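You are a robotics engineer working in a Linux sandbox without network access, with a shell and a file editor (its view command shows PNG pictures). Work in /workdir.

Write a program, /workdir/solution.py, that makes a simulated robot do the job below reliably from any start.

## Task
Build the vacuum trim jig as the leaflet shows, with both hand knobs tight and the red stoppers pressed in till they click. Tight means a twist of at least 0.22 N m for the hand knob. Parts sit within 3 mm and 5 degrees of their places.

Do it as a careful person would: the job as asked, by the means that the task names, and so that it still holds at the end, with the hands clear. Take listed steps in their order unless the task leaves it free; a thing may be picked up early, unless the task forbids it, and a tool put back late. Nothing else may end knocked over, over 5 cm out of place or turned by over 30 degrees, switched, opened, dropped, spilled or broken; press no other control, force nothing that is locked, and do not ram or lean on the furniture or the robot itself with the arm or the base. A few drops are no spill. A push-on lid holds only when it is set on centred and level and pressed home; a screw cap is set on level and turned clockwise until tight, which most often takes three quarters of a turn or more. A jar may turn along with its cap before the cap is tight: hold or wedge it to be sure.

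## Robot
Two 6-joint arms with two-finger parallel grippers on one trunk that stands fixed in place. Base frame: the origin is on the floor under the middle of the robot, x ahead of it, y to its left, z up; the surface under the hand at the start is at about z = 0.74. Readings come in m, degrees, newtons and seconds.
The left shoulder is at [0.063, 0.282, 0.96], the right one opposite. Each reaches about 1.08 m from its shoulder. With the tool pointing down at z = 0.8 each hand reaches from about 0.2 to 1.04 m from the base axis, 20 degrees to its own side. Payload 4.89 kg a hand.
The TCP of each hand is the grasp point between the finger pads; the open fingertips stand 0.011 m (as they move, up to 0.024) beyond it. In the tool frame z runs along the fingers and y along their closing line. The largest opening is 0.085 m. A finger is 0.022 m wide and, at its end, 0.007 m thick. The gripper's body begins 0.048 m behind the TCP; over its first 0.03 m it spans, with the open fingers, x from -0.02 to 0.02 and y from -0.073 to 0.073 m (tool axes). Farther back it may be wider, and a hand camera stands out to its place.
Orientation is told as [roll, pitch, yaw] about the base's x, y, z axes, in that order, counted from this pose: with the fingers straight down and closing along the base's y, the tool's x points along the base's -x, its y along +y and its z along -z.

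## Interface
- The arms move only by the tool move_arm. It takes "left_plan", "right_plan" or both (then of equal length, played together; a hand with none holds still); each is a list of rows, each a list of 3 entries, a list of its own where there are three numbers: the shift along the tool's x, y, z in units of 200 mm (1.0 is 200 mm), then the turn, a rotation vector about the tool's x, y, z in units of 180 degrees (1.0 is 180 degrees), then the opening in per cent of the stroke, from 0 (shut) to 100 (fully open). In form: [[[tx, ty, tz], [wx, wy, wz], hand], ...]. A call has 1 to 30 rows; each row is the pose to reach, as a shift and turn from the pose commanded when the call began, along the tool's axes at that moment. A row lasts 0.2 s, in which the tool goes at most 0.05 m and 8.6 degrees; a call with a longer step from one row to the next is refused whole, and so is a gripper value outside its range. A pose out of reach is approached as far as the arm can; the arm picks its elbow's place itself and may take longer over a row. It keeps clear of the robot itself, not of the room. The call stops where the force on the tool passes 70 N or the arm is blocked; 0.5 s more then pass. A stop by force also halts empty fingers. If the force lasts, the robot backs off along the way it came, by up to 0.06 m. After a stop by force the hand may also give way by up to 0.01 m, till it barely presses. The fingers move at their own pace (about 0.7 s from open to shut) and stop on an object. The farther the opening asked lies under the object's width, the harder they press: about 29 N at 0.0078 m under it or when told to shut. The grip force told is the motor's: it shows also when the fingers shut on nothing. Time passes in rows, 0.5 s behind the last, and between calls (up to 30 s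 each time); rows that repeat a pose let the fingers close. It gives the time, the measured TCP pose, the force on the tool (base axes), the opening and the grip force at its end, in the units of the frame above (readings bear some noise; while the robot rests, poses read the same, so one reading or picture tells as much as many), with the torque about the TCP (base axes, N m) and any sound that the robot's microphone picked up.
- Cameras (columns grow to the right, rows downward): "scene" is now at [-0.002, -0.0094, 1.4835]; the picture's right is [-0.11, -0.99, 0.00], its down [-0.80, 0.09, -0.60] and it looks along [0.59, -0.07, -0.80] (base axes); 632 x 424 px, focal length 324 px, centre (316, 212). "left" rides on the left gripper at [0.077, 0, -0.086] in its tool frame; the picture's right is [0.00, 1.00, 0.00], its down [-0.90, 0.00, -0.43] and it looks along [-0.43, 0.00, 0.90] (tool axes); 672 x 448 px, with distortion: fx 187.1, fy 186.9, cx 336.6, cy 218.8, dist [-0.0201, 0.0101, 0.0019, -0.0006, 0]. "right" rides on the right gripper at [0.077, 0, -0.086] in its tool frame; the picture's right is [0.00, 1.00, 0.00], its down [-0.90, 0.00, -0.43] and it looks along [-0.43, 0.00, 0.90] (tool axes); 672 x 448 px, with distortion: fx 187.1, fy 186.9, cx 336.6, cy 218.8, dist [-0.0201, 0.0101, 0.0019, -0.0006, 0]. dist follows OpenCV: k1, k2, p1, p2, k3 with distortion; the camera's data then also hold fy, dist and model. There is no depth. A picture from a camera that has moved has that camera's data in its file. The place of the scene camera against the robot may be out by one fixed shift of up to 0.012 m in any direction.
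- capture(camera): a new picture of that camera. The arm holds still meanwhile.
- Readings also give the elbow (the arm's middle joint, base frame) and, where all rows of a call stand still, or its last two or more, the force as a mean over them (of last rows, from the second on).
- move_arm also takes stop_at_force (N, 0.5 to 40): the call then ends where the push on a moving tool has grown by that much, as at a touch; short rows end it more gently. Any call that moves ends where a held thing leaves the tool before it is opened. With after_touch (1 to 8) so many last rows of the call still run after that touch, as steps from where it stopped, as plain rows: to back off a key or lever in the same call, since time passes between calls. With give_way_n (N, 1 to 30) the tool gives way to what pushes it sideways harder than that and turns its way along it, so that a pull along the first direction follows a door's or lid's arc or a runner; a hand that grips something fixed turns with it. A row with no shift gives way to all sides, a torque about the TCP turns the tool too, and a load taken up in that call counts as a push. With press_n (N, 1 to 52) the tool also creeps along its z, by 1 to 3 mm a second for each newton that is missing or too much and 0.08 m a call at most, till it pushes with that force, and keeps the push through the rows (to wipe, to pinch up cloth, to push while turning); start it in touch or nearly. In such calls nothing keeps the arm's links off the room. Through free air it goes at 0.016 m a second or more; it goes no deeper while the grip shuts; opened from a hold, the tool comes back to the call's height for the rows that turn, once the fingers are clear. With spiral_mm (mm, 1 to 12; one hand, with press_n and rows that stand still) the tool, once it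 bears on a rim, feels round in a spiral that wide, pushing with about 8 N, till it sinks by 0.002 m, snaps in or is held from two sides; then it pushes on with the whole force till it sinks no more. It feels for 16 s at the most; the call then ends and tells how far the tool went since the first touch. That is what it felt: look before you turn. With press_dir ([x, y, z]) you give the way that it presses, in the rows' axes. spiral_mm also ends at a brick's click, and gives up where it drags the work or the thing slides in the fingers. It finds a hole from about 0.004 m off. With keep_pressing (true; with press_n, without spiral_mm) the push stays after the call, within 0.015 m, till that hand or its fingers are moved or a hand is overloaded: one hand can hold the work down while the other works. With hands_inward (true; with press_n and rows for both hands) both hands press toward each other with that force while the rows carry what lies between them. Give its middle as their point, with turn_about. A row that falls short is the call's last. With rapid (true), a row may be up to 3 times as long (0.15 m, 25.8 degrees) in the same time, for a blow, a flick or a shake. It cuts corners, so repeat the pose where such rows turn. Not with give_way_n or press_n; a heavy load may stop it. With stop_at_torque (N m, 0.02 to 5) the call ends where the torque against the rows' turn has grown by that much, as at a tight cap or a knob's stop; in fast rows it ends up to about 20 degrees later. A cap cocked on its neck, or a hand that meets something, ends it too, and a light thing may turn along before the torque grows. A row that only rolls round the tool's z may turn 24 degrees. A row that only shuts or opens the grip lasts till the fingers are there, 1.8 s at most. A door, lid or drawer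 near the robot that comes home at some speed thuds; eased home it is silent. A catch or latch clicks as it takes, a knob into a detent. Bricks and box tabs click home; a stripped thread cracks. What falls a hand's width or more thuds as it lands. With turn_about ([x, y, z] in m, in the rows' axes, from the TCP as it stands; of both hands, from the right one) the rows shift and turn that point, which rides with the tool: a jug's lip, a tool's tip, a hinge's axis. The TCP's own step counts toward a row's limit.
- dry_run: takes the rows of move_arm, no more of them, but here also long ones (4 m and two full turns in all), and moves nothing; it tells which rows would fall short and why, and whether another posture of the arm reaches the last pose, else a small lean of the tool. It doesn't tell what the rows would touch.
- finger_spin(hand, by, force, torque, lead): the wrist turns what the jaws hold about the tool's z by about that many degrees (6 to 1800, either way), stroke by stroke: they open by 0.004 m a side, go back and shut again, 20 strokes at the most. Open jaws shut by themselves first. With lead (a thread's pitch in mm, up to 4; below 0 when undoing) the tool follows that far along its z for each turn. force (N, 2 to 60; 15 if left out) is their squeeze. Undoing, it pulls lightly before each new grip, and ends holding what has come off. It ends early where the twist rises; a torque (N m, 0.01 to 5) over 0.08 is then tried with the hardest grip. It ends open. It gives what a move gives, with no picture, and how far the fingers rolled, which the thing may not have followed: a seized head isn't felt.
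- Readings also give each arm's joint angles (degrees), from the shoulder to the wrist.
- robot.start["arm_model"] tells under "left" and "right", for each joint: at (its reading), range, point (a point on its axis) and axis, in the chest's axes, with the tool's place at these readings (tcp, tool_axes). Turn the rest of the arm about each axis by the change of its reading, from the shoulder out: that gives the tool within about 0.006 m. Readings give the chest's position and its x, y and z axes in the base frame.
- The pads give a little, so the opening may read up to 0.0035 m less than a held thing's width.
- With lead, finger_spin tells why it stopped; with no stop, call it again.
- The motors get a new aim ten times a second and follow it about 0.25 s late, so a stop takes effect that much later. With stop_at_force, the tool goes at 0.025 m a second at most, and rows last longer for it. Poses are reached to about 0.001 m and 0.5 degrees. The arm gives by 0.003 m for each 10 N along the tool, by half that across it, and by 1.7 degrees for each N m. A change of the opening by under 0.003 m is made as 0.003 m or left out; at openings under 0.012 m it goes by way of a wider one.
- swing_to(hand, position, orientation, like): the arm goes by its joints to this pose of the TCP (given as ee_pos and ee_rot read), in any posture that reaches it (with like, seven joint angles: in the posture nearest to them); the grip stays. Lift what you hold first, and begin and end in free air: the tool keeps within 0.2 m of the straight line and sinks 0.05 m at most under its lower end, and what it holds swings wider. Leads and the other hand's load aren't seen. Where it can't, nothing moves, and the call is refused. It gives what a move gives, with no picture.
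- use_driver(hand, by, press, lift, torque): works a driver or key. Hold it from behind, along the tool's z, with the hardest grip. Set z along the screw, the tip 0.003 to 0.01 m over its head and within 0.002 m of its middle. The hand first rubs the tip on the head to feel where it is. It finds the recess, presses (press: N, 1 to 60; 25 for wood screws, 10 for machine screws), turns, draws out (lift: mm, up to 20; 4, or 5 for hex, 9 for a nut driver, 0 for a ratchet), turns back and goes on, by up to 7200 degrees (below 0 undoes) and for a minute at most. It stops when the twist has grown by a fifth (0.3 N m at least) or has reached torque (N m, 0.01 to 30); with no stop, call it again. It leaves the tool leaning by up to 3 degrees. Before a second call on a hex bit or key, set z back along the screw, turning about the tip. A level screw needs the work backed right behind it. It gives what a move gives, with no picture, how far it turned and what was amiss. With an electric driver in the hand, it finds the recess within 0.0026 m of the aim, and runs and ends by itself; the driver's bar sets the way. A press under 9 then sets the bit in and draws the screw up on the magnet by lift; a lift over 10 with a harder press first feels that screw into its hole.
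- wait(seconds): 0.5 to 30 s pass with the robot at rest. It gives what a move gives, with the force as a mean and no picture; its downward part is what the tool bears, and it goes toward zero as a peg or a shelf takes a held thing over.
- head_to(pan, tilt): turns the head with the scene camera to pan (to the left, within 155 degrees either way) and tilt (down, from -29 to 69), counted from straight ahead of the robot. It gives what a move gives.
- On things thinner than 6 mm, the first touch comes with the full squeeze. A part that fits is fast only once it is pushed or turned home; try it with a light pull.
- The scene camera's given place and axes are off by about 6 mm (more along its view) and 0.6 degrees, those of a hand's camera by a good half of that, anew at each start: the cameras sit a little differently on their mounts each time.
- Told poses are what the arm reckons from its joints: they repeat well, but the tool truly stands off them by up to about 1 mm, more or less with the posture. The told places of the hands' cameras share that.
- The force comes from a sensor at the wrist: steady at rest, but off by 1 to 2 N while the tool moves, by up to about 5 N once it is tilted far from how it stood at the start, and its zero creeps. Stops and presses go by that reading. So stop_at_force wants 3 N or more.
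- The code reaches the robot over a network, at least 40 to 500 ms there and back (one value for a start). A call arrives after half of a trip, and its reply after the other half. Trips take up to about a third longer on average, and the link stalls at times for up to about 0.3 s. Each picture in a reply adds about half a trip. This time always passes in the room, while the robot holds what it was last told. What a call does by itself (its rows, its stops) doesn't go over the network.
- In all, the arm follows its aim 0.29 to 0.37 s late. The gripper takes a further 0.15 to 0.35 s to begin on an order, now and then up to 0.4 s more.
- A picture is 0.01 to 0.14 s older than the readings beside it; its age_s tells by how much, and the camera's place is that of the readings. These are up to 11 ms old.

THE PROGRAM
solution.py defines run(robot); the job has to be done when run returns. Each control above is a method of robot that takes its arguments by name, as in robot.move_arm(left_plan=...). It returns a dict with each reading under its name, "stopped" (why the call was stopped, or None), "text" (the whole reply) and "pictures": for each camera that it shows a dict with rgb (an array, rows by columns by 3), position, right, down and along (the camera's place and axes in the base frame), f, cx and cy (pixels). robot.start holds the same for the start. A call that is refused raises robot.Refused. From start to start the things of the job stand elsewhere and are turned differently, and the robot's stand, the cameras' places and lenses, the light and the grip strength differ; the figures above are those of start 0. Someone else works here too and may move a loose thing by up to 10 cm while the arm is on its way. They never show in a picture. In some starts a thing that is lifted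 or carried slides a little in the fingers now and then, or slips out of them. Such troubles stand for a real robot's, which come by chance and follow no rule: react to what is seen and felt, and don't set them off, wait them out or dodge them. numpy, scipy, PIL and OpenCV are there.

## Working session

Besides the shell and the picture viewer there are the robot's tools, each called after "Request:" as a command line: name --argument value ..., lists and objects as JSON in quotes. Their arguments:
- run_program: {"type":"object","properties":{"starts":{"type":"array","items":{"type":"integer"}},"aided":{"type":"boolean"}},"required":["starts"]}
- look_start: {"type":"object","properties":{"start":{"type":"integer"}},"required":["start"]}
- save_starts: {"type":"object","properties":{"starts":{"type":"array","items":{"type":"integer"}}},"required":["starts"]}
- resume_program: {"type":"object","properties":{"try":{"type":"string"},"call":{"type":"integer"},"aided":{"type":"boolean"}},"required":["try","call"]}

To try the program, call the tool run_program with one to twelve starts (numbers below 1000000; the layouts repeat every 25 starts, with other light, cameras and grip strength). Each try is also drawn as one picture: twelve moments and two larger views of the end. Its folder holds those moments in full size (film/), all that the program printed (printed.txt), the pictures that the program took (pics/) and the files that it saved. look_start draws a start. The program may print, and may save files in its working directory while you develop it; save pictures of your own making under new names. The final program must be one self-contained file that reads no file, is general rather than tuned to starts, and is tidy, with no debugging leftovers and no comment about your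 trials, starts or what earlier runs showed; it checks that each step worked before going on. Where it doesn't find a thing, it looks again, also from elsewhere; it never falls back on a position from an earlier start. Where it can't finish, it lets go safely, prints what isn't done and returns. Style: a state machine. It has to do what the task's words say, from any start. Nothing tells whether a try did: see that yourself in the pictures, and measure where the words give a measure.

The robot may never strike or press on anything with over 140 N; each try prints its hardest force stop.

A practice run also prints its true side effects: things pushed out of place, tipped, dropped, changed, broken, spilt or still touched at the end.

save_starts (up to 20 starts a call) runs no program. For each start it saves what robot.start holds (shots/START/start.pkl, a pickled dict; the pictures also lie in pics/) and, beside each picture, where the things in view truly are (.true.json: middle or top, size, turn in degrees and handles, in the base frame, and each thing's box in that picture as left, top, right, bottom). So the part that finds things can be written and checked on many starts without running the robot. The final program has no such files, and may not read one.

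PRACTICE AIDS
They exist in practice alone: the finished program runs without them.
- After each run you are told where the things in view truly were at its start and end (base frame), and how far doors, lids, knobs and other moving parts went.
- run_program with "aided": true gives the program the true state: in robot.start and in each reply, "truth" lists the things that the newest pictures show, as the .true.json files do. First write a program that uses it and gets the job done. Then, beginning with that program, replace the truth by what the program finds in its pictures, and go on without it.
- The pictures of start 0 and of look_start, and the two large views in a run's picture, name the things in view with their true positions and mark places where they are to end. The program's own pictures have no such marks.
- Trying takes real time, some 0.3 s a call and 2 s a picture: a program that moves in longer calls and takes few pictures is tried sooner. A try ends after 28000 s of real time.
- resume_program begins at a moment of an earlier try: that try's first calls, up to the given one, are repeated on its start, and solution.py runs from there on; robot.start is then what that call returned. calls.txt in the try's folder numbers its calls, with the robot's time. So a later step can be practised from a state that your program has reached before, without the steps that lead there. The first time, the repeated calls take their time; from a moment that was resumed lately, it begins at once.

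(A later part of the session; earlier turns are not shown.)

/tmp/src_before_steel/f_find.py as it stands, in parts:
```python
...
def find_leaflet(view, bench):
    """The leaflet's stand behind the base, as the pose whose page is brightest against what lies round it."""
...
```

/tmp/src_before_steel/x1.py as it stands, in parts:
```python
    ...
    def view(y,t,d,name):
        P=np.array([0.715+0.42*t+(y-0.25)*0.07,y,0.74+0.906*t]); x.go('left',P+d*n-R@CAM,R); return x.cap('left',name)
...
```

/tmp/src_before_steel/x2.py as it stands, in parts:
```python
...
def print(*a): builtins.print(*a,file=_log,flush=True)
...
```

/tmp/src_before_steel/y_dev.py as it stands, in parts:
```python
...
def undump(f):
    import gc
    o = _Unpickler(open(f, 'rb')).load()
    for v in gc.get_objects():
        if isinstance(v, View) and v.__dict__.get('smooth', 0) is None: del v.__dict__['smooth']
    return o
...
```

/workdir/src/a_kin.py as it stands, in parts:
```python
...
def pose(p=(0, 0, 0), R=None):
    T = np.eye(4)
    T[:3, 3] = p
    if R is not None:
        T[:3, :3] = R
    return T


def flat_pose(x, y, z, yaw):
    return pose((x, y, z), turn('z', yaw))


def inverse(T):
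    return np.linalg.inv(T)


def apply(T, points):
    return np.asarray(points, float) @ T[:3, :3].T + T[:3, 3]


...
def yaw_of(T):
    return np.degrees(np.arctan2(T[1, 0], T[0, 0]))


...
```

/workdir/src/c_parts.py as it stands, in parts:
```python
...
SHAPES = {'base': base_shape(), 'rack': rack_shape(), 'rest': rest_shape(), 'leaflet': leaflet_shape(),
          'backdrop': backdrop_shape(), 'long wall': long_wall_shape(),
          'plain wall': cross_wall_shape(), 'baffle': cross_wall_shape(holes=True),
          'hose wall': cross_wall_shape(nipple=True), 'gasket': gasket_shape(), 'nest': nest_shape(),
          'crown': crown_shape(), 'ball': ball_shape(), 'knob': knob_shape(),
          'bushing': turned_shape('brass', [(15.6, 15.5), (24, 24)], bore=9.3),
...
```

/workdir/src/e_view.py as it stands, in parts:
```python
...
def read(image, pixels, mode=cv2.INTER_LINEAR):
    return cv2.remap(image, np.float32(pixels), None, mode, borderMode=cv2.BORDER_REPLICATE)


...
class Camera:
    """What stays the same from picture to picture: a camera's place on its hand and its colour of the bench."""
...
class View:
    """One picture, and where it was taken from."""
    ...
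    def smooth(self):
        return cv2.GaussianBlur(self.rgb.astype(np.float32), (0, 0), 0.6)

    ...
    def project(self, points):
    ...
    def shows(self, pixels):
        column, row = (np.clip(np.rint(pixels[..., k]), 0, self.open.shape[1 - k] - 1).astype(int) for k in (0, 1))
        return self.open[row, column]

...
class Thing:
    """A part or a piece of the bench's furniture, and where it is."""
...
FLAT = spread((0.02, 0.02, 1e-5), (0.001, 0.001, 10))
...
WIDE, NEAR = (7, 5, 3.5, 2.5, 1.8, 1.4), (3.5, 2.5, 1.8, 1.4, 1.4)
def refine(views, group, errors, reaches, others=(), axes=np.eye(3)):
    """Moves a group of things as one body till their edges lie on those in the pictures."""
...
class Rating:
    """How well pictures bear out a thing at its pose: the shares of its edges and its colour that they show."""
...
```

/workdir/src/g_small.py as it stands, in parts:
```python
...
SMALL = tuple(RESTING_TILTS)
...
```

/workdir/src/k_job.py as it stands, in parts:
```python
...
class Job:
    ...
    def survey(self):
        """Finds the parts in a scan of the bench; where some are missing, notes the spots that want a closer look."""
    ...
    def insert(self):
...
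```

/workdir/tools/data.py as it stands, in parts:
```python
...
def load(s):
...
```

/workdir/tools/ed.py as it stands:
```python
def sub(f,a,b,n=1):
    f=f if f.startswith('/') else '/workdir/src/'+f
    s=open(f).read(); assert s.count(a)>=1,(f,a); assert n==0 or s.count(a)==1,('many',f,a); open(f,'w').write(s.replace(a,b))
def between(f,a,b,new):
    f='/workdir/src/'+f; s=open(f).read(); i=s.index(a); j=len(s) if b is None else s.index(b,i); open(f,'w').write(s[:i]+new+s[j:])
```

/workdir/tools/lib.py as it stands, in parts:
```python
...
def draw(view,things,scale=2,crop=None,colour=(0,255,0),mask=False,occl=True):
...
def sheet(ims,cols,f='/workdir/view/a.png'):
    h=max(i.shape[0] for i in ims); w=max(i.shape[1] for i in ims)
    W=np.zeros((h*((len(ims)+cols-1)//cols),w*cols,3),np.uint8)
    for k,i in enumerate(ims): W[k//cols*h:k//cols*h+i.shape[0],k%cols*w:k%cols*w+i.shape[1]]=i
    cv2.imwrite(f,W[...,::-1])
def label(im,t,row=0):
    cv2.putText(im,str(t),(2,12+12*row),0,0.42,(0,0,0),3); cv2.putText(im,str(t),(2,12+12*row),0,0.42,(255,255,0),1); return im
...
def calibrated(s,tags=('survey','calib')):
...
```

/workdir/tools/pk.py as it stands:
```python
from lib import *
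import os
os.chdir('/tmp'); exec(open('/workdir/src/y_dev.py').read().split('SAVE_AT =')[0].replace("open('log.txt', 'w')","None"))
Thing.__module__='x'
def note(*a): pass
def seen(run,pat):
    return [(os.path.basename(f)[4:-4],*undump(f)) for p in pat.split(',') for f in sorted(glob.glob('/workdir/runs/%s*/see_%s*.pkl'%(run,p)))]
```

```bash
cd /workdir; F="==|play|route|settle|over |entered|home |held |hold |base seen|host|stroke|fetch |gripped|height|missing \[\]"; grep -vE "$F" runs/040_start103/log.txt | sed -n '26,150p' | cut -c1-165
```

```text
 126.6 plan ball left cost 2.0 tilts 15 15 w 0.016 seat [-153.  -66.   11.] drop 0.006
 148.0 SLID? 0.53 -> 0.55 (np.float64(0.005144700962578891), np.float64(2.8194581766424793))
 154.6 SLID? 0.50 -> 0.51 (np.float64(0.0006650676960583679), np.float64(1.150983196889774))
 154.6 RETRY ball
 157.1 SLID? 0.48 -> 0.52 (np.float64(0.0028852782604630238), np.float64(1.958731664315439))
 162.2 SLID? 0.50 -> 0.50 (np.float64(0.0006396431193565087), np.float64(0.9247474867179938))
 162.2 RETRY ball
 164.8 SLID? 0.48 -> 0.49 (np.float64(0.005224064578676029), np.float64(1.679054015914791))
 173.9 SLID? 0.50 -> 0.50 (np.float64(0.00048465285038724675), np.float64(0.7988270319573761))
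 173.9 RETRY ball
 176.3 SLID? 0.53 -> 0.55 (np.float64(0.005264487155584831), np.float64(8.968263160050066))
 182.7 SLID? 0.50 -> 0.50 (np.float64(0.0005201801964744134), np.float64(0.8401737044266))
 185.5 SEATED ball [-0.26 -0.05  0.08] [ 0.08  0.01 -0.  ] level [-0.23 -0.08  0.01] edges 0.45 colour 0.69
 193.1 inspect ball moved 0.8 0.0 tilt 0 ball 40/0.59 ball 41/0.58 dowel 13/0.30 ring -6/0.28
 193.1 plan ball left cost 2.6 tilts 30 30 w 0.016 seat [153. -66.  11.] drop 0.006
 206.2 SLID? 0.51 -> 0.51 (np.float64(0.002029256765834025), np.float64(3.4706797603980504))
 212.8 SLID? 0.53 -> 0.52 (np.float64(0.00037110800794376846), np.float64(0.09263198846169486))
 215.8 SEATED ball [-0.24  0.1   0.27] [ 0.11  0.08 -0.  ] level [-0.18 -0.12  0.01] edges 0.54 colour 0.62
 222.3 inspect bushing moved 0.6 0.0 tilt 0 bushing 135/0.80
 222.3 plan bushing left cost 0.7 tilts 0 0 w 0.024 seat [-153.    66.     9.5] drop 0.003
 244.6 SEATED bushing [-0.16  0.07  0.2 ] [-0.02  0.01 -0.  ] level [-0.12 -0.01  0.01] edges 0.82 colour 0.92
 251.3 inspect bushing moved 0.9 0.0 tilt 0 bushing 130/0.72
 251.3 plan bushing left cost 1.3 tilts 15 15 w 0.024 seat [153.   66.    9.5] drop 0.006
 270.8 SEATED bushing [ 0.01 -0.19  0.12] [0.04 0.06 0.  ] level [ 0.06 -0.26  0.02] edges 0.86 colour 0.92
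 270.8 plan long wall left cost 2.6 tilts 20 20 w 0.016 seat [ 0. 52. 17.] drop 0.002
 278.9 LOST long wall
 281.7 search [-217.5    -4.51   15.  ]
 301.1 found long wall [-229.76  -16.34   31.77] tilt 0
 301.1 plan long wall left cost 2.0 tilts 20 20 w 0.016 seat [ 0. 52. 17.] drop 0.002
 332.3 SEATED long wall [ 0.17 -0.82  0.09] [-0.49 -0.7   0.11] level [0.1  0.11 0.04] edges 0.72 colour 0.99
 332.3 plan long wall left cost 2.8 tilts 20 20 w 0.016 seat ASIDE 0 drop 0.002
 339.4 SETBACK 1 the long wall had to be put down too often
 348.2 aside long wall foot -0.0 [ 0.3 -0.3  0.1]
 349.9 search [ 299.99 -205.5    15.  ]
 360.2 put down long wall (np.float64(0.0004021919876442886), np.float64(0.21971909217496918)) edges 0.71
 360.2 plan long wall right cost 0.4 tilts 0 0 w 0.016 seat [  0. -52.  17.] drop 0.002
 389.7 SEATED long wall [-0.01  0.15  0.4 ] [-0.18 -0.17  0.06] level [-0.12  0.39  0.06] edges 0.85 colour 1.00
 389.7 plan hose wall left cost 1.2 tilts 20 20 w 0.015 seat [115.   0.  25.] drop 0.0
 422.2 SEATED hose wall [-0.14  0.33  0.13] [-0.12  0.43  0.13] level [ 0.19 -0.06 -0.  ] edges 0.72 colour 0.93
 422.2 plan baffle right cost 0.3 tilts 0 0 w 0.015 seat [ 0.  0. 25.] drop 0.0
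 448.2 SEATED baffle [ 0.12  0.62 -0.24] [ 0.38  0.58 -0.12] level [ 0.21 -0.1   0.01] edges 0.94 colour 1.00
 448.2 plan plain wall right cost 1.0 tilts 10 10 w 0.015 seat [-115.    0.   25.] drop 0.0
 457.8 LOST plain wall
 461.2 search [211.45  43.64  15.  ]
 480.2 found plain wall [248.54  88.78   7.08] tilt 91
 480.2 plan plain wall right cost 16.4 tilts 30 60 w 0.055 seat ASIDE 90 drop 0.0
 496.2 SETBACK 2 the plain wall had to be put down too often
 503.1 aside plain wall foot -1.0 [ 1.4 -2.7  0.3]
 504.8 search [359.61  94.86  15.  ]
 516.4 put down plain wall (np.float64(7.956793872566256e-05), np.float64(0.451534588084798)) edges 0.62
 516.4 plan plain wall right cost 2.7 tilts 50 40 w 0.015 seat [-115.    0.   25.] drop 0.0
 536.8 LOST plain wall
 540.5 search [116.21   0.35  40.  ]
 555.0 missing ['plain wall']
 555.0 SETBACK 6 no plain wall was found
 665.1 missing ['plain wall']
 665.1 search [412. 215.  15.]
 693.5 missing ['plain wall']
 693.5 search [372. 203.  15.]
 704.2 missing ['plain wall']
 704.2 search [532. 223.  15.]
 715.5 missing ['plain wall']
 715.5 search [472. 215.  15.]
 740.4 missing ['plain wall']
 740.4 search [-84.  -1.  40.]
 771.3 missing ['plain wall']
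 771.3 search [-128.   79.   40.]
 782.9 missing ['plain wall']
 782.9 search [-12. -61.  40.]
 805.2 missing ['plain wall']
 805.2 SETBACK 9 no plain wall was found
 891.0 missing ['plain wall']
 891.0 search [420. 223.  15.]
 906.0 found plain wall [229.21  42.81  47.84] tilt 61
 906.0 plan plain wall right cost 15.7 tilts 40 50 w 0.055 seat ASIDE 90 drop 0.0
 917.2 SETBACK 10 the plain wall is not where it was
 917.2 LOST plain wall
 917.2 search [229.13  42.83  15.  ]
 931.2 missing ['plain wall']
 931.2 SETBACK 13 no plain wall was found
1041.3 missing ['plain wall']
1041.3 search [436. 215.  15.]
1056.8 missing ['plain wall']
1056.8 search [372. 203.  15.]
1069.9 missing ['plain wall']
1069.9 search [476. 215.  15.]
1079.9 missing ['plain wall']
1079.9 search [-32. -61.  40.]
1100.0 missing ['plain wall']
1100.0 search [-84.  -1.  40.]
1122.0 missing ['plain wall']
1122.0 search [240. 231.  15.]
1153.0 missing ['plain wall']
1153.0 search [-12. -61.  40.]
1170.6 missing ['plain wall']
1170.6 search [ 20. -61.  40.]
1192.2 missing ['plain wall']
1192.2 search [-128.   79.   40.]
1208.8 missing ['plain wall']
1208.8 search [132. -29.  40.]
1229.6 found plain wall [115.54   0.13  75.88] tilt 37
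1229.6 plan plain wall right cost 1.0 tilts 17 20 w 0.015 seat [-115.    0.   25.] drop 0.0
1251.4 RETRY plain wall
1261.2 SLID? 0.22 -> 0.62 (np.float64(0.005478942173297554), np.float64(18.62493201978221))
1263.9 SEATED plain wall [ 0.41 -0.06 -0.03] [-0.18 -0.01  0.03] level [ 0.47 -0.01 -0.  ] edges 0.38 colour 1.00
1265.9 SEATED plain wall [-0.69 -0.01  0.04] [ 0.1  -0.42 -1.11] level [-0.54  0.03 -0.01] edges 0.57 colour 1.00
1265.9 plan gasket left cost 15.6 tilts 30 30 w 0.016 seat ASIDE 0 drop 0.01
1280.1 SETBACK 1 the gasket had to be put down too often
1286.2 aside gasket foot 6.3 [ 1.  -0.4 -0.7]
1287.9 search [-381.65 -225.15   15.  ]
1296.1 put down gasket (np.float64(0.00021544591063952836), np.float64(0.28418296180845104)) edges 0.77
1296.1 plan gasket left cost 3.3 tilts 0 0 w 0.016 seat [ 0.  0. 80.] drop 0.004
1306.6 LOST gasket
1310.1 search [-230.34 -135.5    15.  ]
1321.4 LOST ring
1321.4 LOST dowel
1321.4 found gasket [-259.88 -129.03   19.  ] tilt 1
1321.4 missing ['ring', 'dowel']
1321.4 search [-322.82  -43.99   15.  ]
1343.2 found ring [-322.82  -44.37    5.12] tilt 0
1343.2 missing ['dowel']
1343.2 search [-150.06 -120.49   15.  ]
1365.5 missing ['dowel']
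1365.5 plan gasket left cost 0.9 tilts 1 0 w 0.016 seat [ 0.  0. 80.] drop 0.004
1379.6 UPSET the jig is not where it was
```

```bash
cd /workdir; F="==|play|route|settle|over |entered|home |held |hold |base seen|host|stroke|gripped|height|missing \[\]"; grep -vE "$F" runs/040_start116/log.txt | sed -n '4,90p' | cut -c1-165
```

```text
  94.5 found rack [   0.38 -171.78   12.5 ] tilt 0
  94.5 found long wall [-226.82  -49.98   31.51] tilt 0
  94.5 found long wall [-288.34  -39.31   31.51] tilt 0
  94.5 found nest [431.24  10.94  14.01] tilt 0
  94.5 found gasket [-397.69 -103.43   16.01] tilt 0
  94.5 found crown [ 260.71 -174.22   11.01] tilt 0
  94.5 found baffle [140.97 142.62  27.5 ] tilt 0
  94.5 found hose wall [249.   -65.58  27.5 ] tilt 0
  94.5 found plain wall [314.3  128.48  27.5 ] tilt 0
  94.5 found bushing [238.98  25.2   12.19] tilt 0
  94.5 found bushing [ 273.64 -231.27   12.04] tilt 0
  94.5 found knob [ -35.51 -174.24   29.7 ] tilt 94
  94.5 found knob [-194.66 -168.37   16.09] tilt 179
  94.5 found stopper [ 145.21 -249.4    10.61] tilt 0
  94.5 found ring [ -55.55 -251.95    5.25] tilt 0
  94.5 found ring [ 134.3  -158.82   24.11] tilt 0
  94.5 found stopper [-183.48 -230.36    8.7 ] tilt 69
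  94.5 found ball [ 136.55 -159.75   16.11] tilt 0
  94.5 found dowel [104.35 196.6   15.43] tilt 57
  94.5 found dowel [ 89.13 197.08  13.91] tilt 80
  94.5 missing ['ball']
  94.5 search [ 36. 207.  15.]
 130.5 UPSET the hand has met something
 130.5 SETBACK 1 the hand has met something
 134.5 search [ 56. 215.  15.]
 152.6 LOST dowel
 152.6 LOST dowel
 152.6 found dowel [ 28.38 205.18   4.4 ] tilt 90
 152.6 found ball [ 42.31 204.82  13.44] tilt 56
 152.6 found dowel [ 89.85 203.72  27.85] tilt 90
 173.2 inspect ball moved 16.2 7.6 tilt 49 ball -42/0.07 ball 33/0.18 dowel 30/0.29 ring 32/0.32
 173.2 plan ball right cost 6.0 tilts 27 60 w 0.016 seat [153. -66.  11.] drop 0.0
 183.7 fetch ball moved 0.5 0.1 edges 0.12 colour 1.00 len 27
 183.7 SETBACK 2 the ball is not where it was
 183.7 LOST ball
 183.7 search [ 47.55 219.49  15.  ]
 196.2 LOST dowel
 196.2 LOST dowel
 196.2 found ball [ 34.1  220.13  17.41] tilt 37
 196.2 found dowel [-11.12 214.45   4.74] tilt 90
 196.2 missing ['dowel']
 196.2 search [ 28.38 205.18  15.  ]
 218.4 LOST ball
 218.4 LOST dowel
 218.4 found dowel [140.19 228.77  12.26] tilt 66
 218.4 found dowel [ 92.54 225.    13.79] tilt 55
 218.4 found ball [ 71.19 229.35  31.07] tilt 86
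 238.5 inspect ball moved 0.3 0.0 tilt 0 ball -11/0.23
 238.5 SETBACK 3 the ball is not where it was
 238.5 LOST ball
 238.5 search [ 136.55 -159.75   15.  ]
 254.9 found ball [158.33 -82.59  32.92] tilt 92
 274.9 inspect ball moved 24.3 92.0 tilt 0 ball -57/0.07 dowel -13/0.05 ring -22/0.13
 274.9 SETBACK 4 the ball is not where it was
 274.9 LOST ball
 274.9 search [158.33 -82.59  40.  ]
 284.8 found ball [ 105.52 -110.5    16.26] tilt 48
 298.2 inspect ball moved 0.7 0.8 tilt 48 ball 34/0.45 ball 34/0.45 dowel 11/0.29 ring 8/0.19
 298.2 plan ball left cost 2.8 tilts 3 45 w 0.016 seat [153. -66.  11.] drop 0.009000000000000001
 324.3 fetch ball moved 0.5 0.4 edges 0.56 colour 0.91 len 34
 330.8 LOST ball
 334.4 search [ 109.32 -106.64   15.  ]
 351.3 found ball [ 104.1  -103.09   19.2 ] tilt 28
 361.3 inspect ball moved 0.3 2.5 tilt 27 ball 23/0.49 ball 22/0.49 dowel 4/0.29 ring -4/0.21
 361.3 plan ball left cost 2.7 tilts 3 30 w 0.016 seat [-153.  -66.   11.] drop 0.009000000000000001
 371.0 fetch ball moved 0.4 0.3 edges 0.47 colour 0.75 len 38
 382.8 SLID? 0.49 -> 0.68 (np.float64(0.003292318811967956), np.float64(1.7762069736629735))
 393.6 RETRY ball
 406.9 RETRY ball
 416.2 SLID? 0.55 -> 0.56 (np.float64(0.0035462645532420745), np.float64(13.865285819436462))
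 419.4 SEATED ball [-0.15 -0.18 -0.02] [ 0.01 -0.   -0.  ] level [-0.13 -0.17 -0.01] edges 0.53 colour 0.66
 438.5 inspect ball moved 21.9 12.6 tilt 90 ball 14/0.11 ball 17/0.18 dowel 34/0.40 ring 16/0.16
 438.5 SETBACK 1 the ball is not where it was
 438.5 LOST ball
 438.5 LOST dowel
 438.5 LOST dowel
 438.5 search [ 71.19 229.35  15.  ]
 454.5 found dowel [144.74 224.37   4.65] tilt 90
 454.5 found dowel [165.74 226.84   4.78] tilt 90
 454.5 found ball [ 91.75 230.34  10.26] tilt 63
 470.4 inspect ball moved 8.5 37.7 tilt 92 ball 12/0.17 ball 69/0.25 dowel 69/0.42 knob -22/0.24 ring 53/0.32
 470.4 plan ball right cost 7.4 tilts 2 2 w 0.016 seat ASIDE 92 drop 0.0
 495.5 fetch ball moved 1.7 0.5 edges 0.22 colour 1.00 len 42
 495.5 SETBACK 2 the ball is not where it was
 495.5 LOST ball
 495.5 search [ 96.94 222.25  15.  ]
 511.6 LOST dowel
```

```bash
cd /workdir/tools; export OMP_NUM_THREADS=1 OPENBLAS_NUM_THREADS=1; ls ../runs/040_start116/see_* | sed 's/.*see_//' | tr '\n' ' '; python - <<'EOF'
from pk import *
S=seen('040_start116','*survey')
ims=[]
for name,views,things in S[1:3]:
    for v in views[:3]: ims.append(label(draw(v,[t for t in things if t.kind in SMALL+('leaflet',)],1.0),name))
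sheet(ims,3)
EOF
grep -n -B12 -A6 "130.5 UPSET" ../runs/040_start116/log.txt | cut -c1-220
```

```text
0066_survey.pkl 0078_survey.pkl 0086_inspect.pkl 0089_fetch.pkl 0096_survey.pkl 0104_survey.pkl 0109_inspect.pkl 0117_survey.pkl 0126_inspect.pkl 0132_survey.pkl 0139_inspect.pkl 0143_fetch.pkl 0155_survey.pkl 0161_inspect.pkl 0164_fetch.pkl 0169_hold.pkl 0177_hold.pkl 0187_hold.pkl 0194_hold.pkl 0196_seated.pkl 0203_inspect.pkl 0211_survey.pkl 0217_inspect.pkl 0219_fetch.pkl 0226_survey.pkl 0232_inspect.pkl 0234_fetch.pkl 0242_survey.pkl 0248_inspect.pkl 0250_fetch.pkl 0258_survey.pkl 0264_inspect.pkl 0266_fetch.pkl 0274_survey.pkl 0280_inspect.pkl 0286_survey.pkl 0295_survey.pkl 0302_survey.pkl 0306_inspect.pkl 0308_fetch.pkl 0316_survey.pkl 0322_inspect.pkl 0331_survey.pkl 0335_inspect.pkl 0343_survey.pkl 0349_inspect.pkl 0351_fetch.pkl 0359_survey.pkl 0363_inspect.pkl 0367_inspect.pkl 0374_survey.pkl 0378_inspect.pkl 0382_inspect.pkl 0389_survey.pkl 0393_inspect.pkl 0397_inspect.pkl 0404_survey.pkl 0408_inspect.pkl 0412_inspect.pkl 0419_survey.pkl 0425_inspect.pkl 0429_inspect.pkl 0436_survey.pkl 0440_inspect.pkl 0444_inspect.pkl    0.0 began Sat Dec 26 18:30:01 2026
90-  94.5 found ring [ 134.3  -158.82   24.11] tilt 0
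91-  94.5 found stopper [-183.48 -230.36    8.7 ] tilt 69
92-  94.5 found ball [ 136.55 -159.75   16.11] tilt 0
93-  94.5 found dowel [104.35 196.6   15.43] tilt 57
94-  94.5 found dowel [ 89.13 197.08  13.91] tilt 80
95-  94.5 missing ['ball']
96-  94.5 == choose call 66 real 234 cpu 61 mem 686 
97-  94.5 == search call 66 real 234 cpu 61 mem 686 
98-  94.5 search [ 36. 207.  15.]
99-  94.5   route 0.890 room 7.0 [   2.16    0.89    0.83  -12.     -0.05 -150.25]
100- 127.3    play r 8 {'rapid': True} off [-0.43 -0.07  0.3 ] F [ 0.4 -0.1 -0.2] w 85.2  
101- 130.5    play r 11 {'stop_at_force': 12} off [ 0.17 -0.07  6.1 ] F [ 0.8 -0.1 -0.6] w 85.2 stopped in row 11 (right hand): FORCE 
102: 130.5 UPSET the hand has met something
103- 130.5 SETBACK 1 the hand has met something
104- 130.5 == recover call 68 real 260 cpu 61 mem 686 
105- 134.5    play r 12 {'rapid': True} off [ 0.81 -1.3  -0.05] F [ 0.5  0.2 -0.3] w 85.2  
106- 134.5 == choose call 69 real 263 cpu 61 mem 686 
107- 134.5 == search call 69 real 263 cpu 61 mem 686 
108- 134.5 search [ 56. 215.  15.]
```

View /workdir/view/a.png

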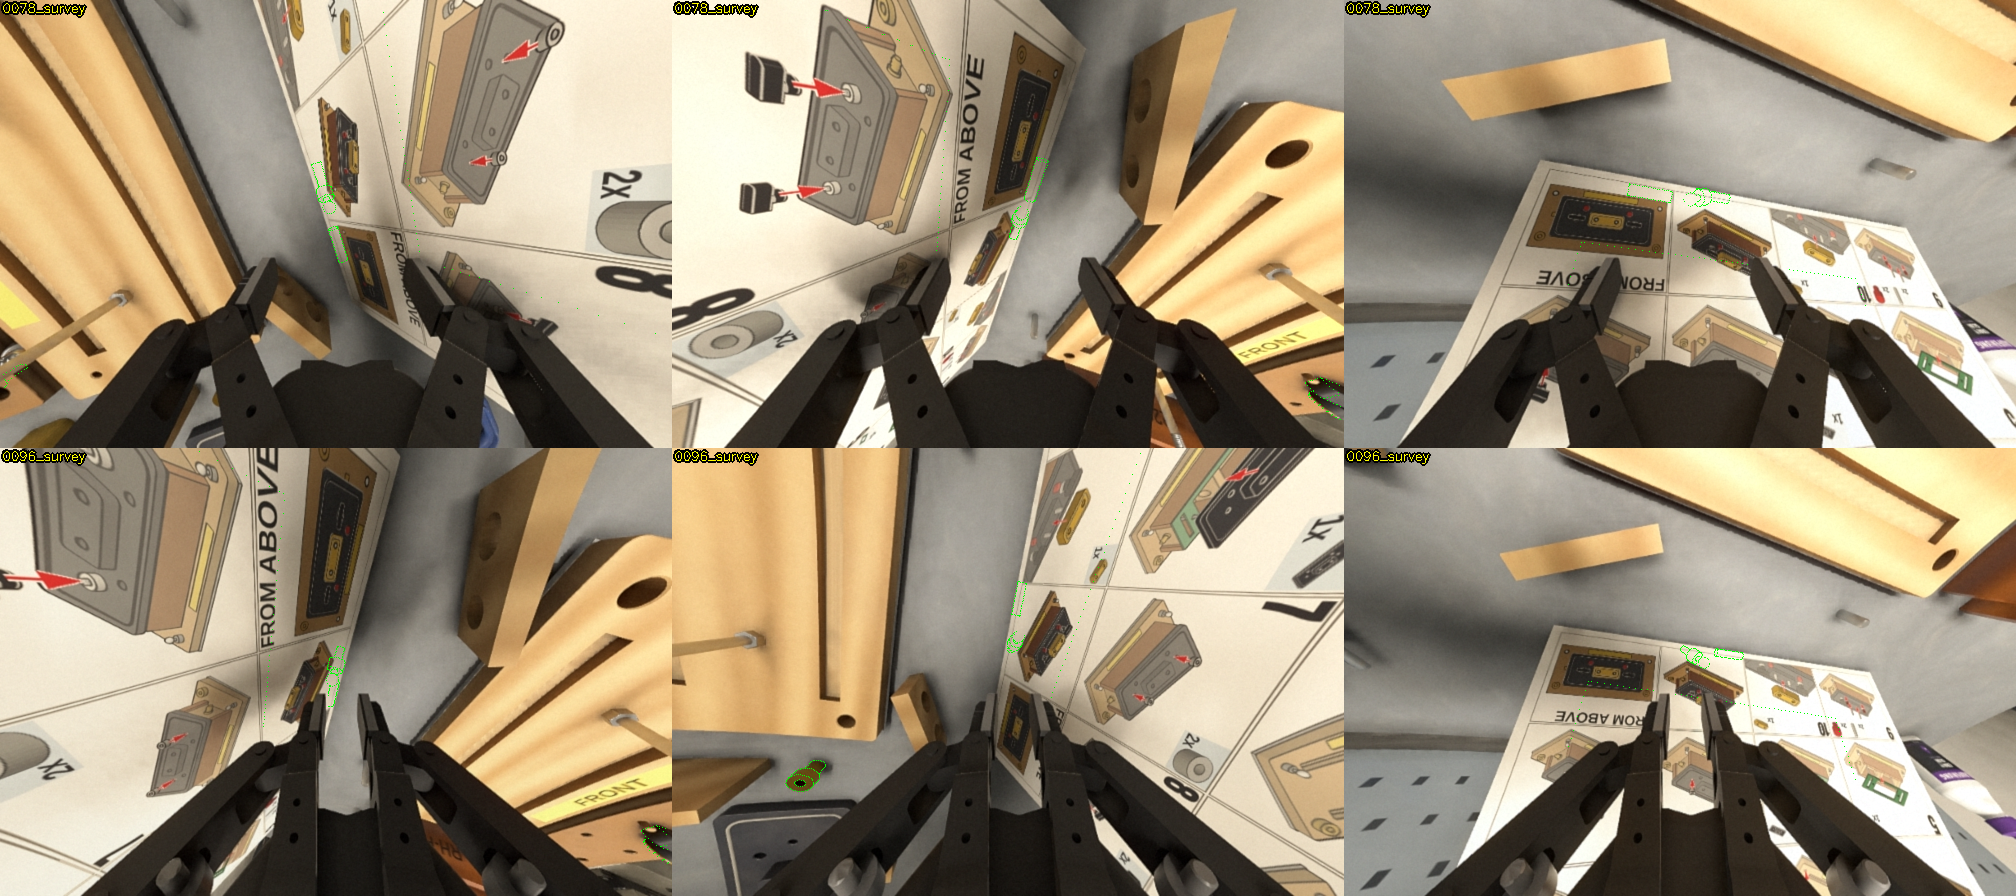

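```bash
cd /workdir; cat src/g_small.py; cat tools/data.py; cd tools; export OMP_NUM_THREADS=1 OPENBLAS_NUM_THREADS=1; python - <<'EOF'
from pk import *
job,name,calls=undump(sorted(glob.glob('/workdir/runs/040_start116/state_*'))[0])
b=job.bench; print(apply(inverse(b.frame),b.fixtures[0].pose[:3,3]),yaw_of(inverse(b.frame)@b.fixtures[0].pose),job.scene.camera.white)
sheet([draw(job.scene,b.fixtures[:1],2)],1)
EOF
```

```text
# ---------------------------------------------------------------- finding small parts

RESTING_TILTS = {'ball': (0, 92), 'bushing': (0, 77, 180), 'stopper': (0, 69, 180), 'dowel': (0, 90),
                 'ring': (0, 90), 'knob': (0, 102, 180)}
SMALL = tuple(RESTING_TILTS)
TWO_ENDED = ('dowel', 'ring')


def novelty(view):
    """Where a picture shows colours, or edges of many directions, that no known thing accounts for."""
    usable = view.open & (view.strange >= 0)
    field = edge_field(cv2.GaussianBlur(view.smooth, (0, 0), 0.6) / view.camera.white, 0.07)
    field *= (cv2.erode(np.uint8(usable & ~view.known_edges.any(2)), np.ones((3, 3), np.uint8)) > 0)[..., None]
    strength = cv2.GaussianBlur(np.linalg.norm(field, axis=2), (0, 0), 5)
    corners = strength - 0.8 * np.linalg.norm(cv2.GaussianBlur(field, (0, 0), 5), axis=2)
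    strange = cv2.GaussianBlur(view.strange * usable, (0, 0), 5)
    return corners * (0.5 + strange) + 0.08 * strange ** 2


def loose_spots(views, known, region, count):
    """Points in space where all views agree that something unknown lies."""
    points = np.array([region.points(0.004, level) for level in (0.008, 0.02, 0.032)])
    ground = top_of([t for t in known if t.kind in ('base', 'nest')], points[0].reshape(-1, 3)) - TABLE
    points += ground.reshape(*points.shape[1:3], 1) * UP
    total, weights = np.zeros(points.shape[:3]), np.zeros(points.shape[:3])
    for view in views:
        seen = np.linalg.norm(points - view.eye, axis=-1) < 0.33
        seen[seen] = view.sees(points[seen], known)
        column, row = np.rint(view.project(points[seen])).astype(int).T
        weight = np.linalg.norm(points[seen] - view.eye, axis=1) ** -3
        total[seen] += weight * np.log(novelty(view)[row, column] + 0.02)
        weights[seen] += weight
    score = np.exp((total + 15 * np.log(0.02)) / (weights + 15)) - 0.04
    return [points[score[:, row, column].argmax(), row, column] for row, column in peaks(score.max(0), count, 3)]


@cache
def attitudes(kind):
    """Rotations that cover all ways in which a small part can lie."""
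    count, spins = (200, range(0, 180, 15)) if kind == 'knob' else (420, [0])
    return np.array([R @ turn('z', spin) for R in evenly_turned(count) for spin in spins
                     if R[2, 2] > -0.01 or kind not in TWO_ENDED])


class Patch:
    """The part of a view round a point, as a camera aimed at that point would show it, at 1 mm a pixel."""

    BODY, SHIFT = 28, 22

    def __init__(self, view, centre, others):
        self.sight = centre - view.eye
        self.distance = np.linalg.norm(self.sight)
        self.axes = aligning(UP, unit(self.sight))
        self.zoom = view.focal[0] / self.distance * MM / 3
        steps = np.arange(-self.BODY - self.SHIFT, self.BODY + self.SHIFT + 1) * MM
        points = grid(pose(centre, self.axes), steps, steps, 0)
        pixels = view.project(points)
        self.image, self.strange = view.sample(pixels), np.maximum(read(view.strange, pixels), 0)
        self.shine = read(view.shine, pixels)
        known = read(view.known_edges, pixels, cv2.INTER_NEAREST)
        fresh = ramp((known * unit(read(edge_field(view.smooth, 1), pixels))).sum(-1), 0.85, 0.4)
        self.edges = edge_field(self.image, 0.04) * fresh[..., None]
        nearer = points + (view.eye - points) * 0.02 / self.distance
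        self.seen = view.sees(nearer.reshape(-1, 3), [t for t in others if t.kind in SMALL or t.middle[2] > centre[2]])
        self.seen = self.seen.reshape(points.shape[:2])

    def amount(self, colour):
        """The area in square mm that has this colour, near the middle."""
        core = slice(self.SHIFT + 10, -self.SHIFT - 10)
        return (likeness(colour, self.image) * self.strange * self.seen)[core, core].sum()

    def cells(self, offsets):
        local = offsets @ self.axes
        xy = local[..., :2] * self.distance / (self.distance + local[..., 2:])
        column, row = np.moveaxis(np.clip(np.rint(xy / MM), -self.BODY, self.BODY).astype(int) + self.BODY, -1, 0)
        return row * (2 * self.BODY + 1) + column

    def scores(self, shape, rotations, offsets):
        """The evidence for a shape in each of the rotations, with its middle at each of the offsets."""
        side = 2 * self.BODY + 1
        colours = sorted(set(shape.colours) - {None})
        layers = np.dstack([self.edges, np.ones(self.seen.shape), self.shine]
                           + [worth_of(c, self.image, self.strange) for c in colours]) * self.seen[..., None]
        layers = cv2.GaussianBlur(np.float32(layers), (0, 0), 0.8)
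        windows = np.lib.stride_tricks.sliding_window_view(layers, (side, side), (0, 1))[::2, ::2]
        eyes = shape.middle - self.sight @ rotations
        points, along, length = shape.outline(eyes)
        along = (along @ rotations.transpose(0, 2, 1) @ self.axes)[..., :2]
        length = length * np.linalg.norm(along, axis=-1) / MM * self.zoom
        edge_cells = self.cells((points - shape.middle) @ rotations.transpose(0, 2, 1))
        face_cells = self.cells((shape.faces[:, :3] - shape.middle) @ rotations.transpose(0, 2, 1))
        face_layer = 4 + np.array([colours.index(c) if c else 0 for c in shape.colours])
        direction, areas = doubled(along), shape.showing(eyes) / MM ** 2 * self.zoom ** 2
        values = np.c_[length * direction[..., 0], length * direction[..., 1], -0.2 * length,
                       GLOSS * shape.gleam(eyes, rotations[:, 2], areas), areas]
        cells = np.c_[edge_cells, edge_cells + side ** 2, edge_cells + 2 * side ** 2,
                      face_cells + 3 * side ** 2, face_cells + face_layer * side ** 2]
        used = values != 0
        templates = sparse.csr_matrix((np.float32(values[used]), cells[used], np.r_[0, np.cumsum(used.sum(1))]),
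                                      (len(rotations), layers.shape[2] * side ** 2))
        scores = templates @ np.ascontiguousarray(windows.reshape(len(windows) ** 2, -1).T)
        shifts = np.clip(np.rint((offsets @ self.axes)[:, :2] / MM / 2 + self.SHIFT / 2), 0, self.SHIFT).astype(int)
        return scores[:, shifts[:, 1] * (self.SHIFT + 1) + shifts[:, 0]]


def views_of(views, point, count, others):
    """The nearest views that see a point, from sides as different as may be."""
    around = point + np.r_[np.eye(3), -np.eye(3)[:2]] * 0.008
    worth = {view: view.sees(around, others).mean() ** 2 / np.linalg.norm(point - view.eye) ** 2 for view in views}
    chosen = []
    while len(chosen) < count and worth and max(worth.values()) > 0:
        best = max(worth, key=worth.get)
        chosen.append(best)
        worth = {view: value * ramp(angle_between(view.eye - point, best.eye - point), -5, 25)
                 for view, value in worth.items() if view is not best}
    return chosen


def top_of(things, points):
    """The height of the highest of the things, or of the bench, at these points."""
    top = np.full(len(points), TABLE)
    for thing in things:
        near = np.flatnonzero(np.linalg.norm((points - thing.middle)[:, :2], axis=1) < thing.shape.radius)
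        back = inverse(thing.pose)
        above = apply(back, np.c_[points[near, :2], np.full(len(near), 2.0)])
        for solid in thing.shape.solids if len(near) else ():
            enter, leave = crossing(solid, above, -back[:3, 2])
            top[near] = np.maximum(top[near], np.where(enter < leave, 2.0003 - enter, 0))
    return top


def unlikeliness(thing, others):
    """What speaks against a pose of a small part: that it floats, or sinks into something, or is a rare one."""
    tilt = angle_between(thing.pose[:3, 2], UP)
    if thing.corners[:, 2].max() < top_of(others, thing.middle[None])[0] + 0.006:
        return np.inf
    room = clearance(thing.shape.hull, thing.pose[None], others).min() / MM
    sunk = (TABLE - thing.corners[:, 2].min()) / MM if tilt < 3 else -room
    rare = 8 * (3 < tilt < 177) + 14 * (thing.kind == 'ring' and 20 < tilt < 160) + 20 * (thing.kind == 'ball' and tilt > 110)
    return rare + 4 * max(room - 1.2, 0) + 4 * max(sunk - 2, 0)


class Guess:
    """A small part at a pose, with what the pictures and its support say for it."""

    def __init__(self, views, thing, others):
        self.thing, self.rating = thing, Rating(views, thing, others)
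        self.worth = self.rating.evidence - unlikeliness(thing, others)


def rest_on(thing, others):
    """Lets a part down onto what is just under it, or lifts it out of that; tells whether there is such a thing."""
    lifts = np.arange(-4, 4.1, 0.25) * MM
    free = clearance(thing.shape.hull, np.array([shifted(thing.pose, z * UP) for z in lifts]), others).min(0) > -1e-4
    if free[0] or not free[-1]:
        return False
    thing.pose = shifted(thing.pose, lifts[free][0] * UP)
    return True


def settled(views, thing, others):
    """Refines a small part; where it lies about as such parts come to rest, it is taken to lie just so."""
    refine(views, [thing], FREE, NEAR, others)
    if thing.kind in TWO_ENDED and thing.pose[2, 2] < 0:
        thing.pose = thing.pose @ pose(2 * thing.shape.middle, turn('x', 180))
    R = thing.pose[:3, :3]
    bearing = np.degrees(np.arctan2(R[1, 2], R[0, 2])) + 90
    if thing.kind != 'knob':
        thing.pose[:3, :3] = turn('z', bearing) @ turn('x', angle_between(R[:, 2], UP))
    free = Guess(views, thing, others)
    for tilt in RESTING_TILTS[thing.kind]:
        rest = turn('z', bearing if 0 < tilt < 180 else yaw_of(R)) @ turn('x', tilt)
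        off = min(gap(pose(R=R), pose(R=rest @ turn('z', spin)))[1] for spin in (0, 180))
        if (off if thing.kind == 'knob' else angle_between(R[:, 2], rest[:, 2])) < (30 if tilt % 180 == 0 else 12):
            resting = Thing(thing.kind, pose(thing.middle - rest @ thing.shape.middle, rest))
            refine(views, [resting], spread(0.005, (0.001, 0.001, 10)), NEAR, others)
            if rest_on(resting, others):
                refine(views, [resting], spread((0.005, 0.005, 0.0004), (0.001, 0.001, 10)), NEAR[1:], others)
            guess = Guess(views, resting, others)
            if guess.worth > free.worth - 0.04 * free.rating.length:
                return guess
    return free


def identify(views, spot, kinds, others):
    """Guesses at the small part near a spot: the best for each of the kinds that its colour allows."""
    views = views_of(views, spot, 4, others)
    patches = [Patch(view, spot, others) for view in views]
    if len(patches) < 2:
        return []
    steps = np.arange(-14, 15, 2) * MM
    offsets = np.array(list(product(steps, steps, np.arange(-26, 15, 2) * MM)))
    ground = top_of(others, grid(pose(spot), 2 * steps, 2 * steps, 0).reshape(-1, 3)).max()
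    guesses = []
    for kind in kinds:
        shape, rotations = SHAPES[kind], attitudes(kind)
        colour, least = {'stopper': ('red', 50), 'bushing': ('brass', 80), 'knob': ('black', 120)}.get(kind, ('grey', 25))
        if np.mean([patch.amount(colour) for patch in patches]) < least:
            continue
        scores = np.concatenate([sum(patch.scores(shape, rotations[k:k + 420], offsets) for patch in patches)
                                 for k in range(0, len(rotations), 420)])
        foot = (rotations[:, 2] @ (shape.corners - shape.middle).T).min(1)[:, None] + spot[2] + offsets[:, 2]
        scores[(foot < TABLE - 0.003) | (foot > ground + 0.004)] = -np.inf
        best, place = scores.max(1), scores.argmax(1)
        tilts = np.degrees(np.arccos(rotations[:, 2, 2]))
        bands = [np.flatnonzero((tilts >= low) & (tilts < high)) for low, high in pairwise((0, 1, 58, 95, 135, 181))]
        starts = [band[best[band].argmax()] for band in bands if len(band)]
        tries = [settled(views, Thing(kind, pose(spot + offsets[place[k]] - rotations[k] @ shape.middle, rotations[k])),
                         others) for k in starts if best[k] > max(0.5 * best.max(), 0)]
        guesses += sorted(tries, key=lambda guess: -guess.worth)[:1]
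    return guesses


def find_small(views, wanted, known, region):
    """The wanted small parts, a kind for each, as far as the views show them."""
    found, wanted = [], list(wanted)

    def accept(guesses, least):
        for guess in sorted(guesses, key=lambda guess: -guess.worth):
            thing = guess.thing
            if (guess.worth > least and thing.kind in wanted and region.widened(0.012).holds(thing.middle)
                    and not any(t.touches(thing.middle, 0.003) for t in found)):
                found.append(thing)
                wanted.remove(thing.kind)

    for least in (24, 10):
        if wanted:
            fresh, guesses = [view.discounting(known + found) for view in views], []
            for spot in loose_spots(fresh, known + found, region, len(wanted) + 5):
                if wanted and not any(thing.touches(spot, 0.004) for thing in found):
                    guesses += identify(fresh, spot, sorted(set(wanted)), known + found)
                    accept(guesses, 70 if {'bushing', 'knob', 'ring', 'stopper'} & set(wanted) else 35)
            accept(guesses, least)
    return found


def has_gone(views, thing, others):
    """Whether the views show that a thing is no longer at its place; one that was only nudged is followed."""
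    views = views_of(views, thing.middle, 3, others) if thing.kind in SMALL else nearest_views(views, thing, 3)
    if not views:
        return False
    nudged = Thing(thing.kind, thing.pose)
    refine(views, [nudged], NUDGED, NEAR, others)
    rating = Rating(views, nudged, others)
    if rating.length > 20 and rating.edges > 0.55:
        thing.pose = nudged.pose
    return rating.length > 20 and (rating.edges < 0.38 or rating.colour < 0.35)
import pickle,glob,numpy as np
def load(s):
    f=sorted(glob.glob(f'/workdir/runs/00[789]_start{s}/survey.pkl'))[-1]
    d=pickle.load(open(f,'rb'))
    T={}
    for tr in [d['start']['truth']]+[l['truth'] for l in d['log']]:
        for t in tr or []:
            key=None
            for k in T:
                if k[0]==t['name'] and np.linalg.norm(np.array(k[1])-t['centre'])<0.004: key=k
            if key is None: T[(t['name'],tuple(t['centre']))]=t
    d['things']=list(T.values())
    return d
   0.0 began Sat Dec 26 18:30:23 2026
[-0.06  0.39  0.  ] -0.25000000000000205 [107.28 100.07  88.06]
```

View /workdir/view/a.png

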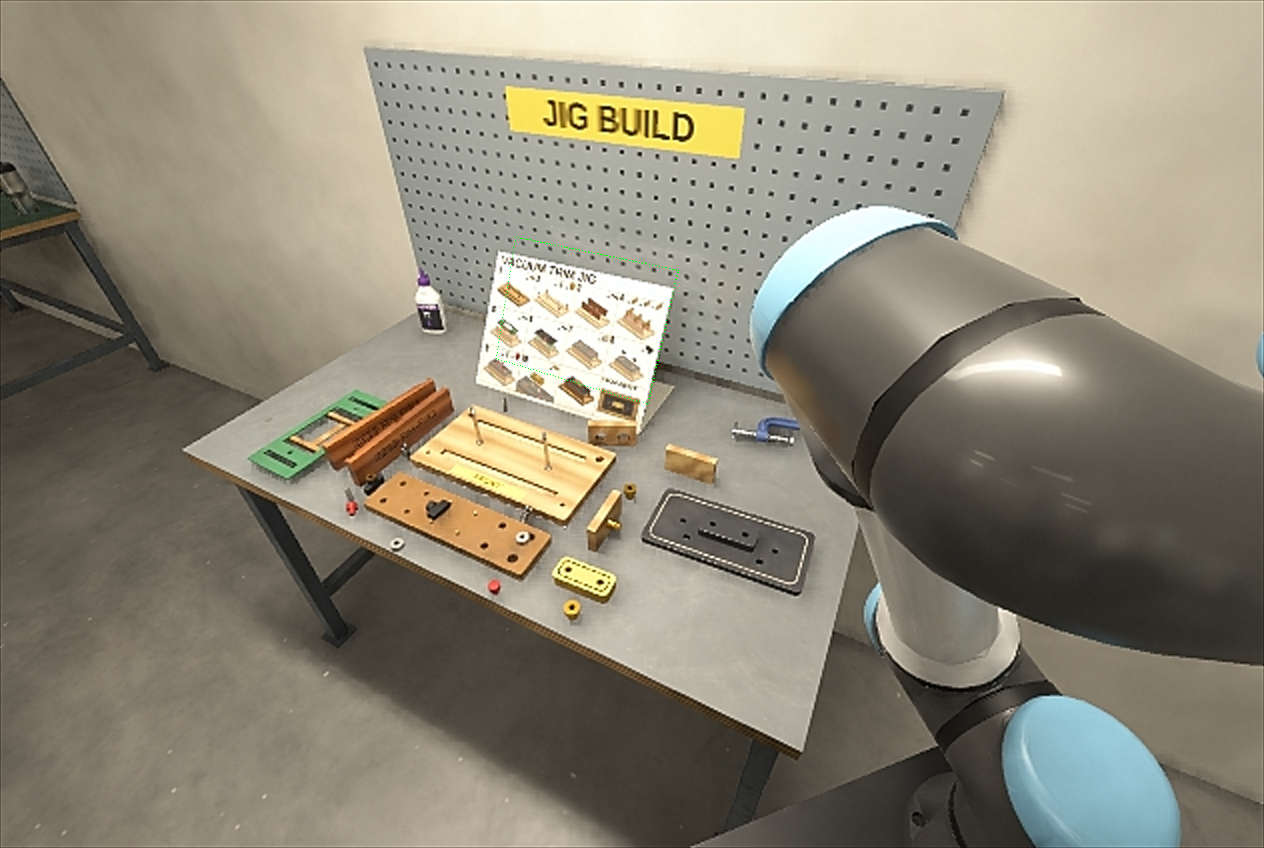

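```bash
cd /workdir; cat > /tmp/p.py <<'EOF'
import sys; sys.path.insert(0,'/workdir/tools')
from ed import *
between('f_find.py','def find_leaflet',None,'''def find_leaflet(view, bench):
    """The leaflet's stand behind the base, as the pose whose page is brightest against what lies round it."""
    rim = SHAPES['leaflet'].edges[::4, :3]
    page = SHAPES['leaflet'].edges[:, :3].mean(0)
    best, light = bench @ pose((0, 0.3, 0)), np.log(ndimage.grey_closing(view.smooth.min(2), 7) + 10)
    for step, counts in ((0.02, (14, 6, 4)), (0.008, (4, 4, 3)), (0.003, (4, 4, 3))):
        poses = np.array([best @ flat_pose(x * step, y * step, 0, yaw * step * 250)
                          for x, y, yaw in product(*(range(-n, n + 1) for n in counts))])
        inside, outside = (np.einsum('hij,nj->hni', poses[:, :3, :3], page + (1 + k * (3 * step + 0.015)) * (rim - page))
                           + poses[:, None, :3, 3] for k in (-1, 1))
        within, without = view.project(inside), view.project(outside)
        whiter = np.clip(read(light, within) - read(light, without), -0.3, 0.3)
        best = poses[(whiter * view.shows(within) * view.shows(without)).sum(1).argmax()]
    return Thing('leaflet', best)
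''')
EOF
python /tmp/p.py; cd tools; export OMP_NUM_THREADS=1 OPENBLAS_NUM_THREADS=1; cat > t_leaf.py <<'EOF'
from pk import *
ims=[]
def show(name,scene,frame,old,views=None,things=()):
    L=find_leaflet(scene,frame); f=lambda T:'%s %.1f'%(np.round(apply(inverse(frame),T[:3,3])[:2]*1e3),yaw_of(inverse(frame)@T))
    out=''
    if views:
        M=Thing('leaflet',L.pose); refine(views,[M],FLAT,(12,9)+WIDE,things); out=f(M.pose)+' e %.2f'%Rating(views,M,things).edges
    print(name,'old',f(old) if old is not None else '','new',f(L.pose),'hand',out,flush=True)
for run in sorted(glob.glob('/workdir/runs/0[34][0569]_start*')):
    st=sorted(glob.glob(run+'/state_*'))
    if not st or not glob.glob(run+'/see_00*survey.pkl'): continue
    try: job,name,calls=undump(st[0]); b=job.bench
    except Exception as e: print(run,e); continue
    views,things=undump(sorted(glob.glob(run+'/see_00*survey.pkl'))[0])
    show(run[14:],job.scene,b.frame,b.fixtures[0].pose,views,[t for t in things if t.kind not in SMALL+('leaflet',)])
for s in range(25):
    d=calibrated(s); show(s,View(d['start']['pictures']['scene'],Camera()),d['bench'],None,d['views'])
EOF
python t_leaf.py
```

```text
   0.0 began Sat Dec 26 18:30:46 2026Traceback (most recent call last):
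  File "/workdir/tools/t_leaf.py", line 15, in <module>
    show(run[14:],job.scene,b.frame,b.fixtures[0].pose,views,[t for t in things if t.kind not in SMALL+('leaflet',)])
    ~~~~^^^^^^^^^^^^^^^^^^^^^^^^^^^^^^^^^^^^^^^^^^^^^^^^^^^^^^^^^^^^^^^^^^^^^^^^^^^^^^^^^^^^^^^^^^^^^^^^^^^^^^^^^^^^^
  File "/workdir/tools/t_leaf.py", line 7, in show
    M=Thing('leaflet',L.pose); refine(views,[M],FLAT,(12,9)+WIDE,things); out=f(M.pose)+' e %.2f'%Rating(views,M,things).edges
                                                                                                  ~~~~~~^^^^^^^^^^^^^^^^
  File "/workdir/src/e_view.py", line 355, in __init__
    if view.shine is not None and 'steel' in shape.colours:
       ^^^^^^^^^^
AttributeError: 'View' object has no attribute 'shine'
```

```bash
cd /workdir/tools; export OMP_NUM_THREADS=1 OPENBLAS_NUM_THREADS=1; echo "View.shine=None" >> pk.py; python t_leaf.py
```

```text
   0.0 began Sat Dec 26 18:30:52 2026
036_start106 old [ 74. 310.] 4.2 new [ 73. 313.] 4.2 hand [ 71. 313.] 3.6 e 0.52
036_start109 old [-31. 290.] 5.0 new [-32. 292.] 5.0 hand [-27. 289.] 5.0 e 0.62
036_start111 old [-73. 293.] -1.3 new [-73. 291.] -0.8 hand [-74. 290.] -1.1 e 0.55
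036_start115 old [ 66. 297.] -3.0 new [ 63. 302.] -3.0 hand [ 62. 300.] -4.3 e 0.63
039_start0 old [-46. 323.] -1.5 new [-45. 325.] -0.8 hand [-47. 319.] -1.4 e 0.57
039_start14 old [-55. 292.] 0.8 new [-55. 294.] 0.8 hand [-54. 293.] 0.6 e 0.65
039_start21 old [ 13. 314.] 2.3 new [ 12. 316.] 2.3 hand [ 11. 315.] 0.8 e 0.55
039_start3 old [ 20. 257.] -5.8 new [ 18. 259.] -6.5 hand [ 18. 258.] -6.6 e 0.59
040_start100 old [-48. 320.] -1.3 new [-48. 320.] -1.5 hand [-47. 321.] -1.5 e 0.55
040_start103 old [ 28. 254.] -4.3 new [ 25. 260.] -6.5 hand [ 18. 259.] -6.8 e 0.62
040_start114 old [-55. 291.] 0.8 new [-55. 297.] 0.8 hand [-52. 293.] 0.4 e 0.61
040_start116 old [-60. 391.] -0.3 new [-37. 295.] 3.0 hand [-35. 288.] 0.7 e 0.58Traceback (most recent call last):
  File "/workdir/tools/t_leaf.py", line 17, in <module>
    d=calibrated(s); show(s,View(d['start']['pictures']['scene'],Camera()),d['bench'],None,d['views'])
                                 ~~~~~~~~~~^^^^^^^^^^^^
KeyError: 'pictures'
```

```bash
cd /workdir/tools; export OMP_NUM_THREADS=1 OPENBLAS_NUM_THREADS=1; ls ../shots | tr '\n' ' '; python - <<'EOF'
from lib import *
d=load(0); print(d.keys(), d['start'].keys(), [(l['tag'],l['cam']) for l in d['log']][:5])
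EOF
```

```text
0 1 10 11 12 13 14 15 16 17 18 19 2 20 21 22 23 24 25 26 27 3 4 5 6 7 8 9 dict_keys(['start', 'log', 'things']) dict_keys(['stopped', 'text', 'clock', 'left_ee_pos', 'left_ee_rot', 'left_ft_force', 'left_torque', 'left_width', 'left_grip_force', 'left_joint angles', 'left_elbow', 'right_ee_pos', 'right_ee_rot', 'right_ft_force', 'right_torque', 'right_width', 'right_grip_force', 'right_joint angles', 'right_elbow', 'chest position', 'chest axes', 'head pan, tilt', 'truth', 'arm_model']) [('scene', 'scene'), ('survey', 'left'), ('survey', 'left'), ('survey', 'left'), ('survey', 'left')]
```

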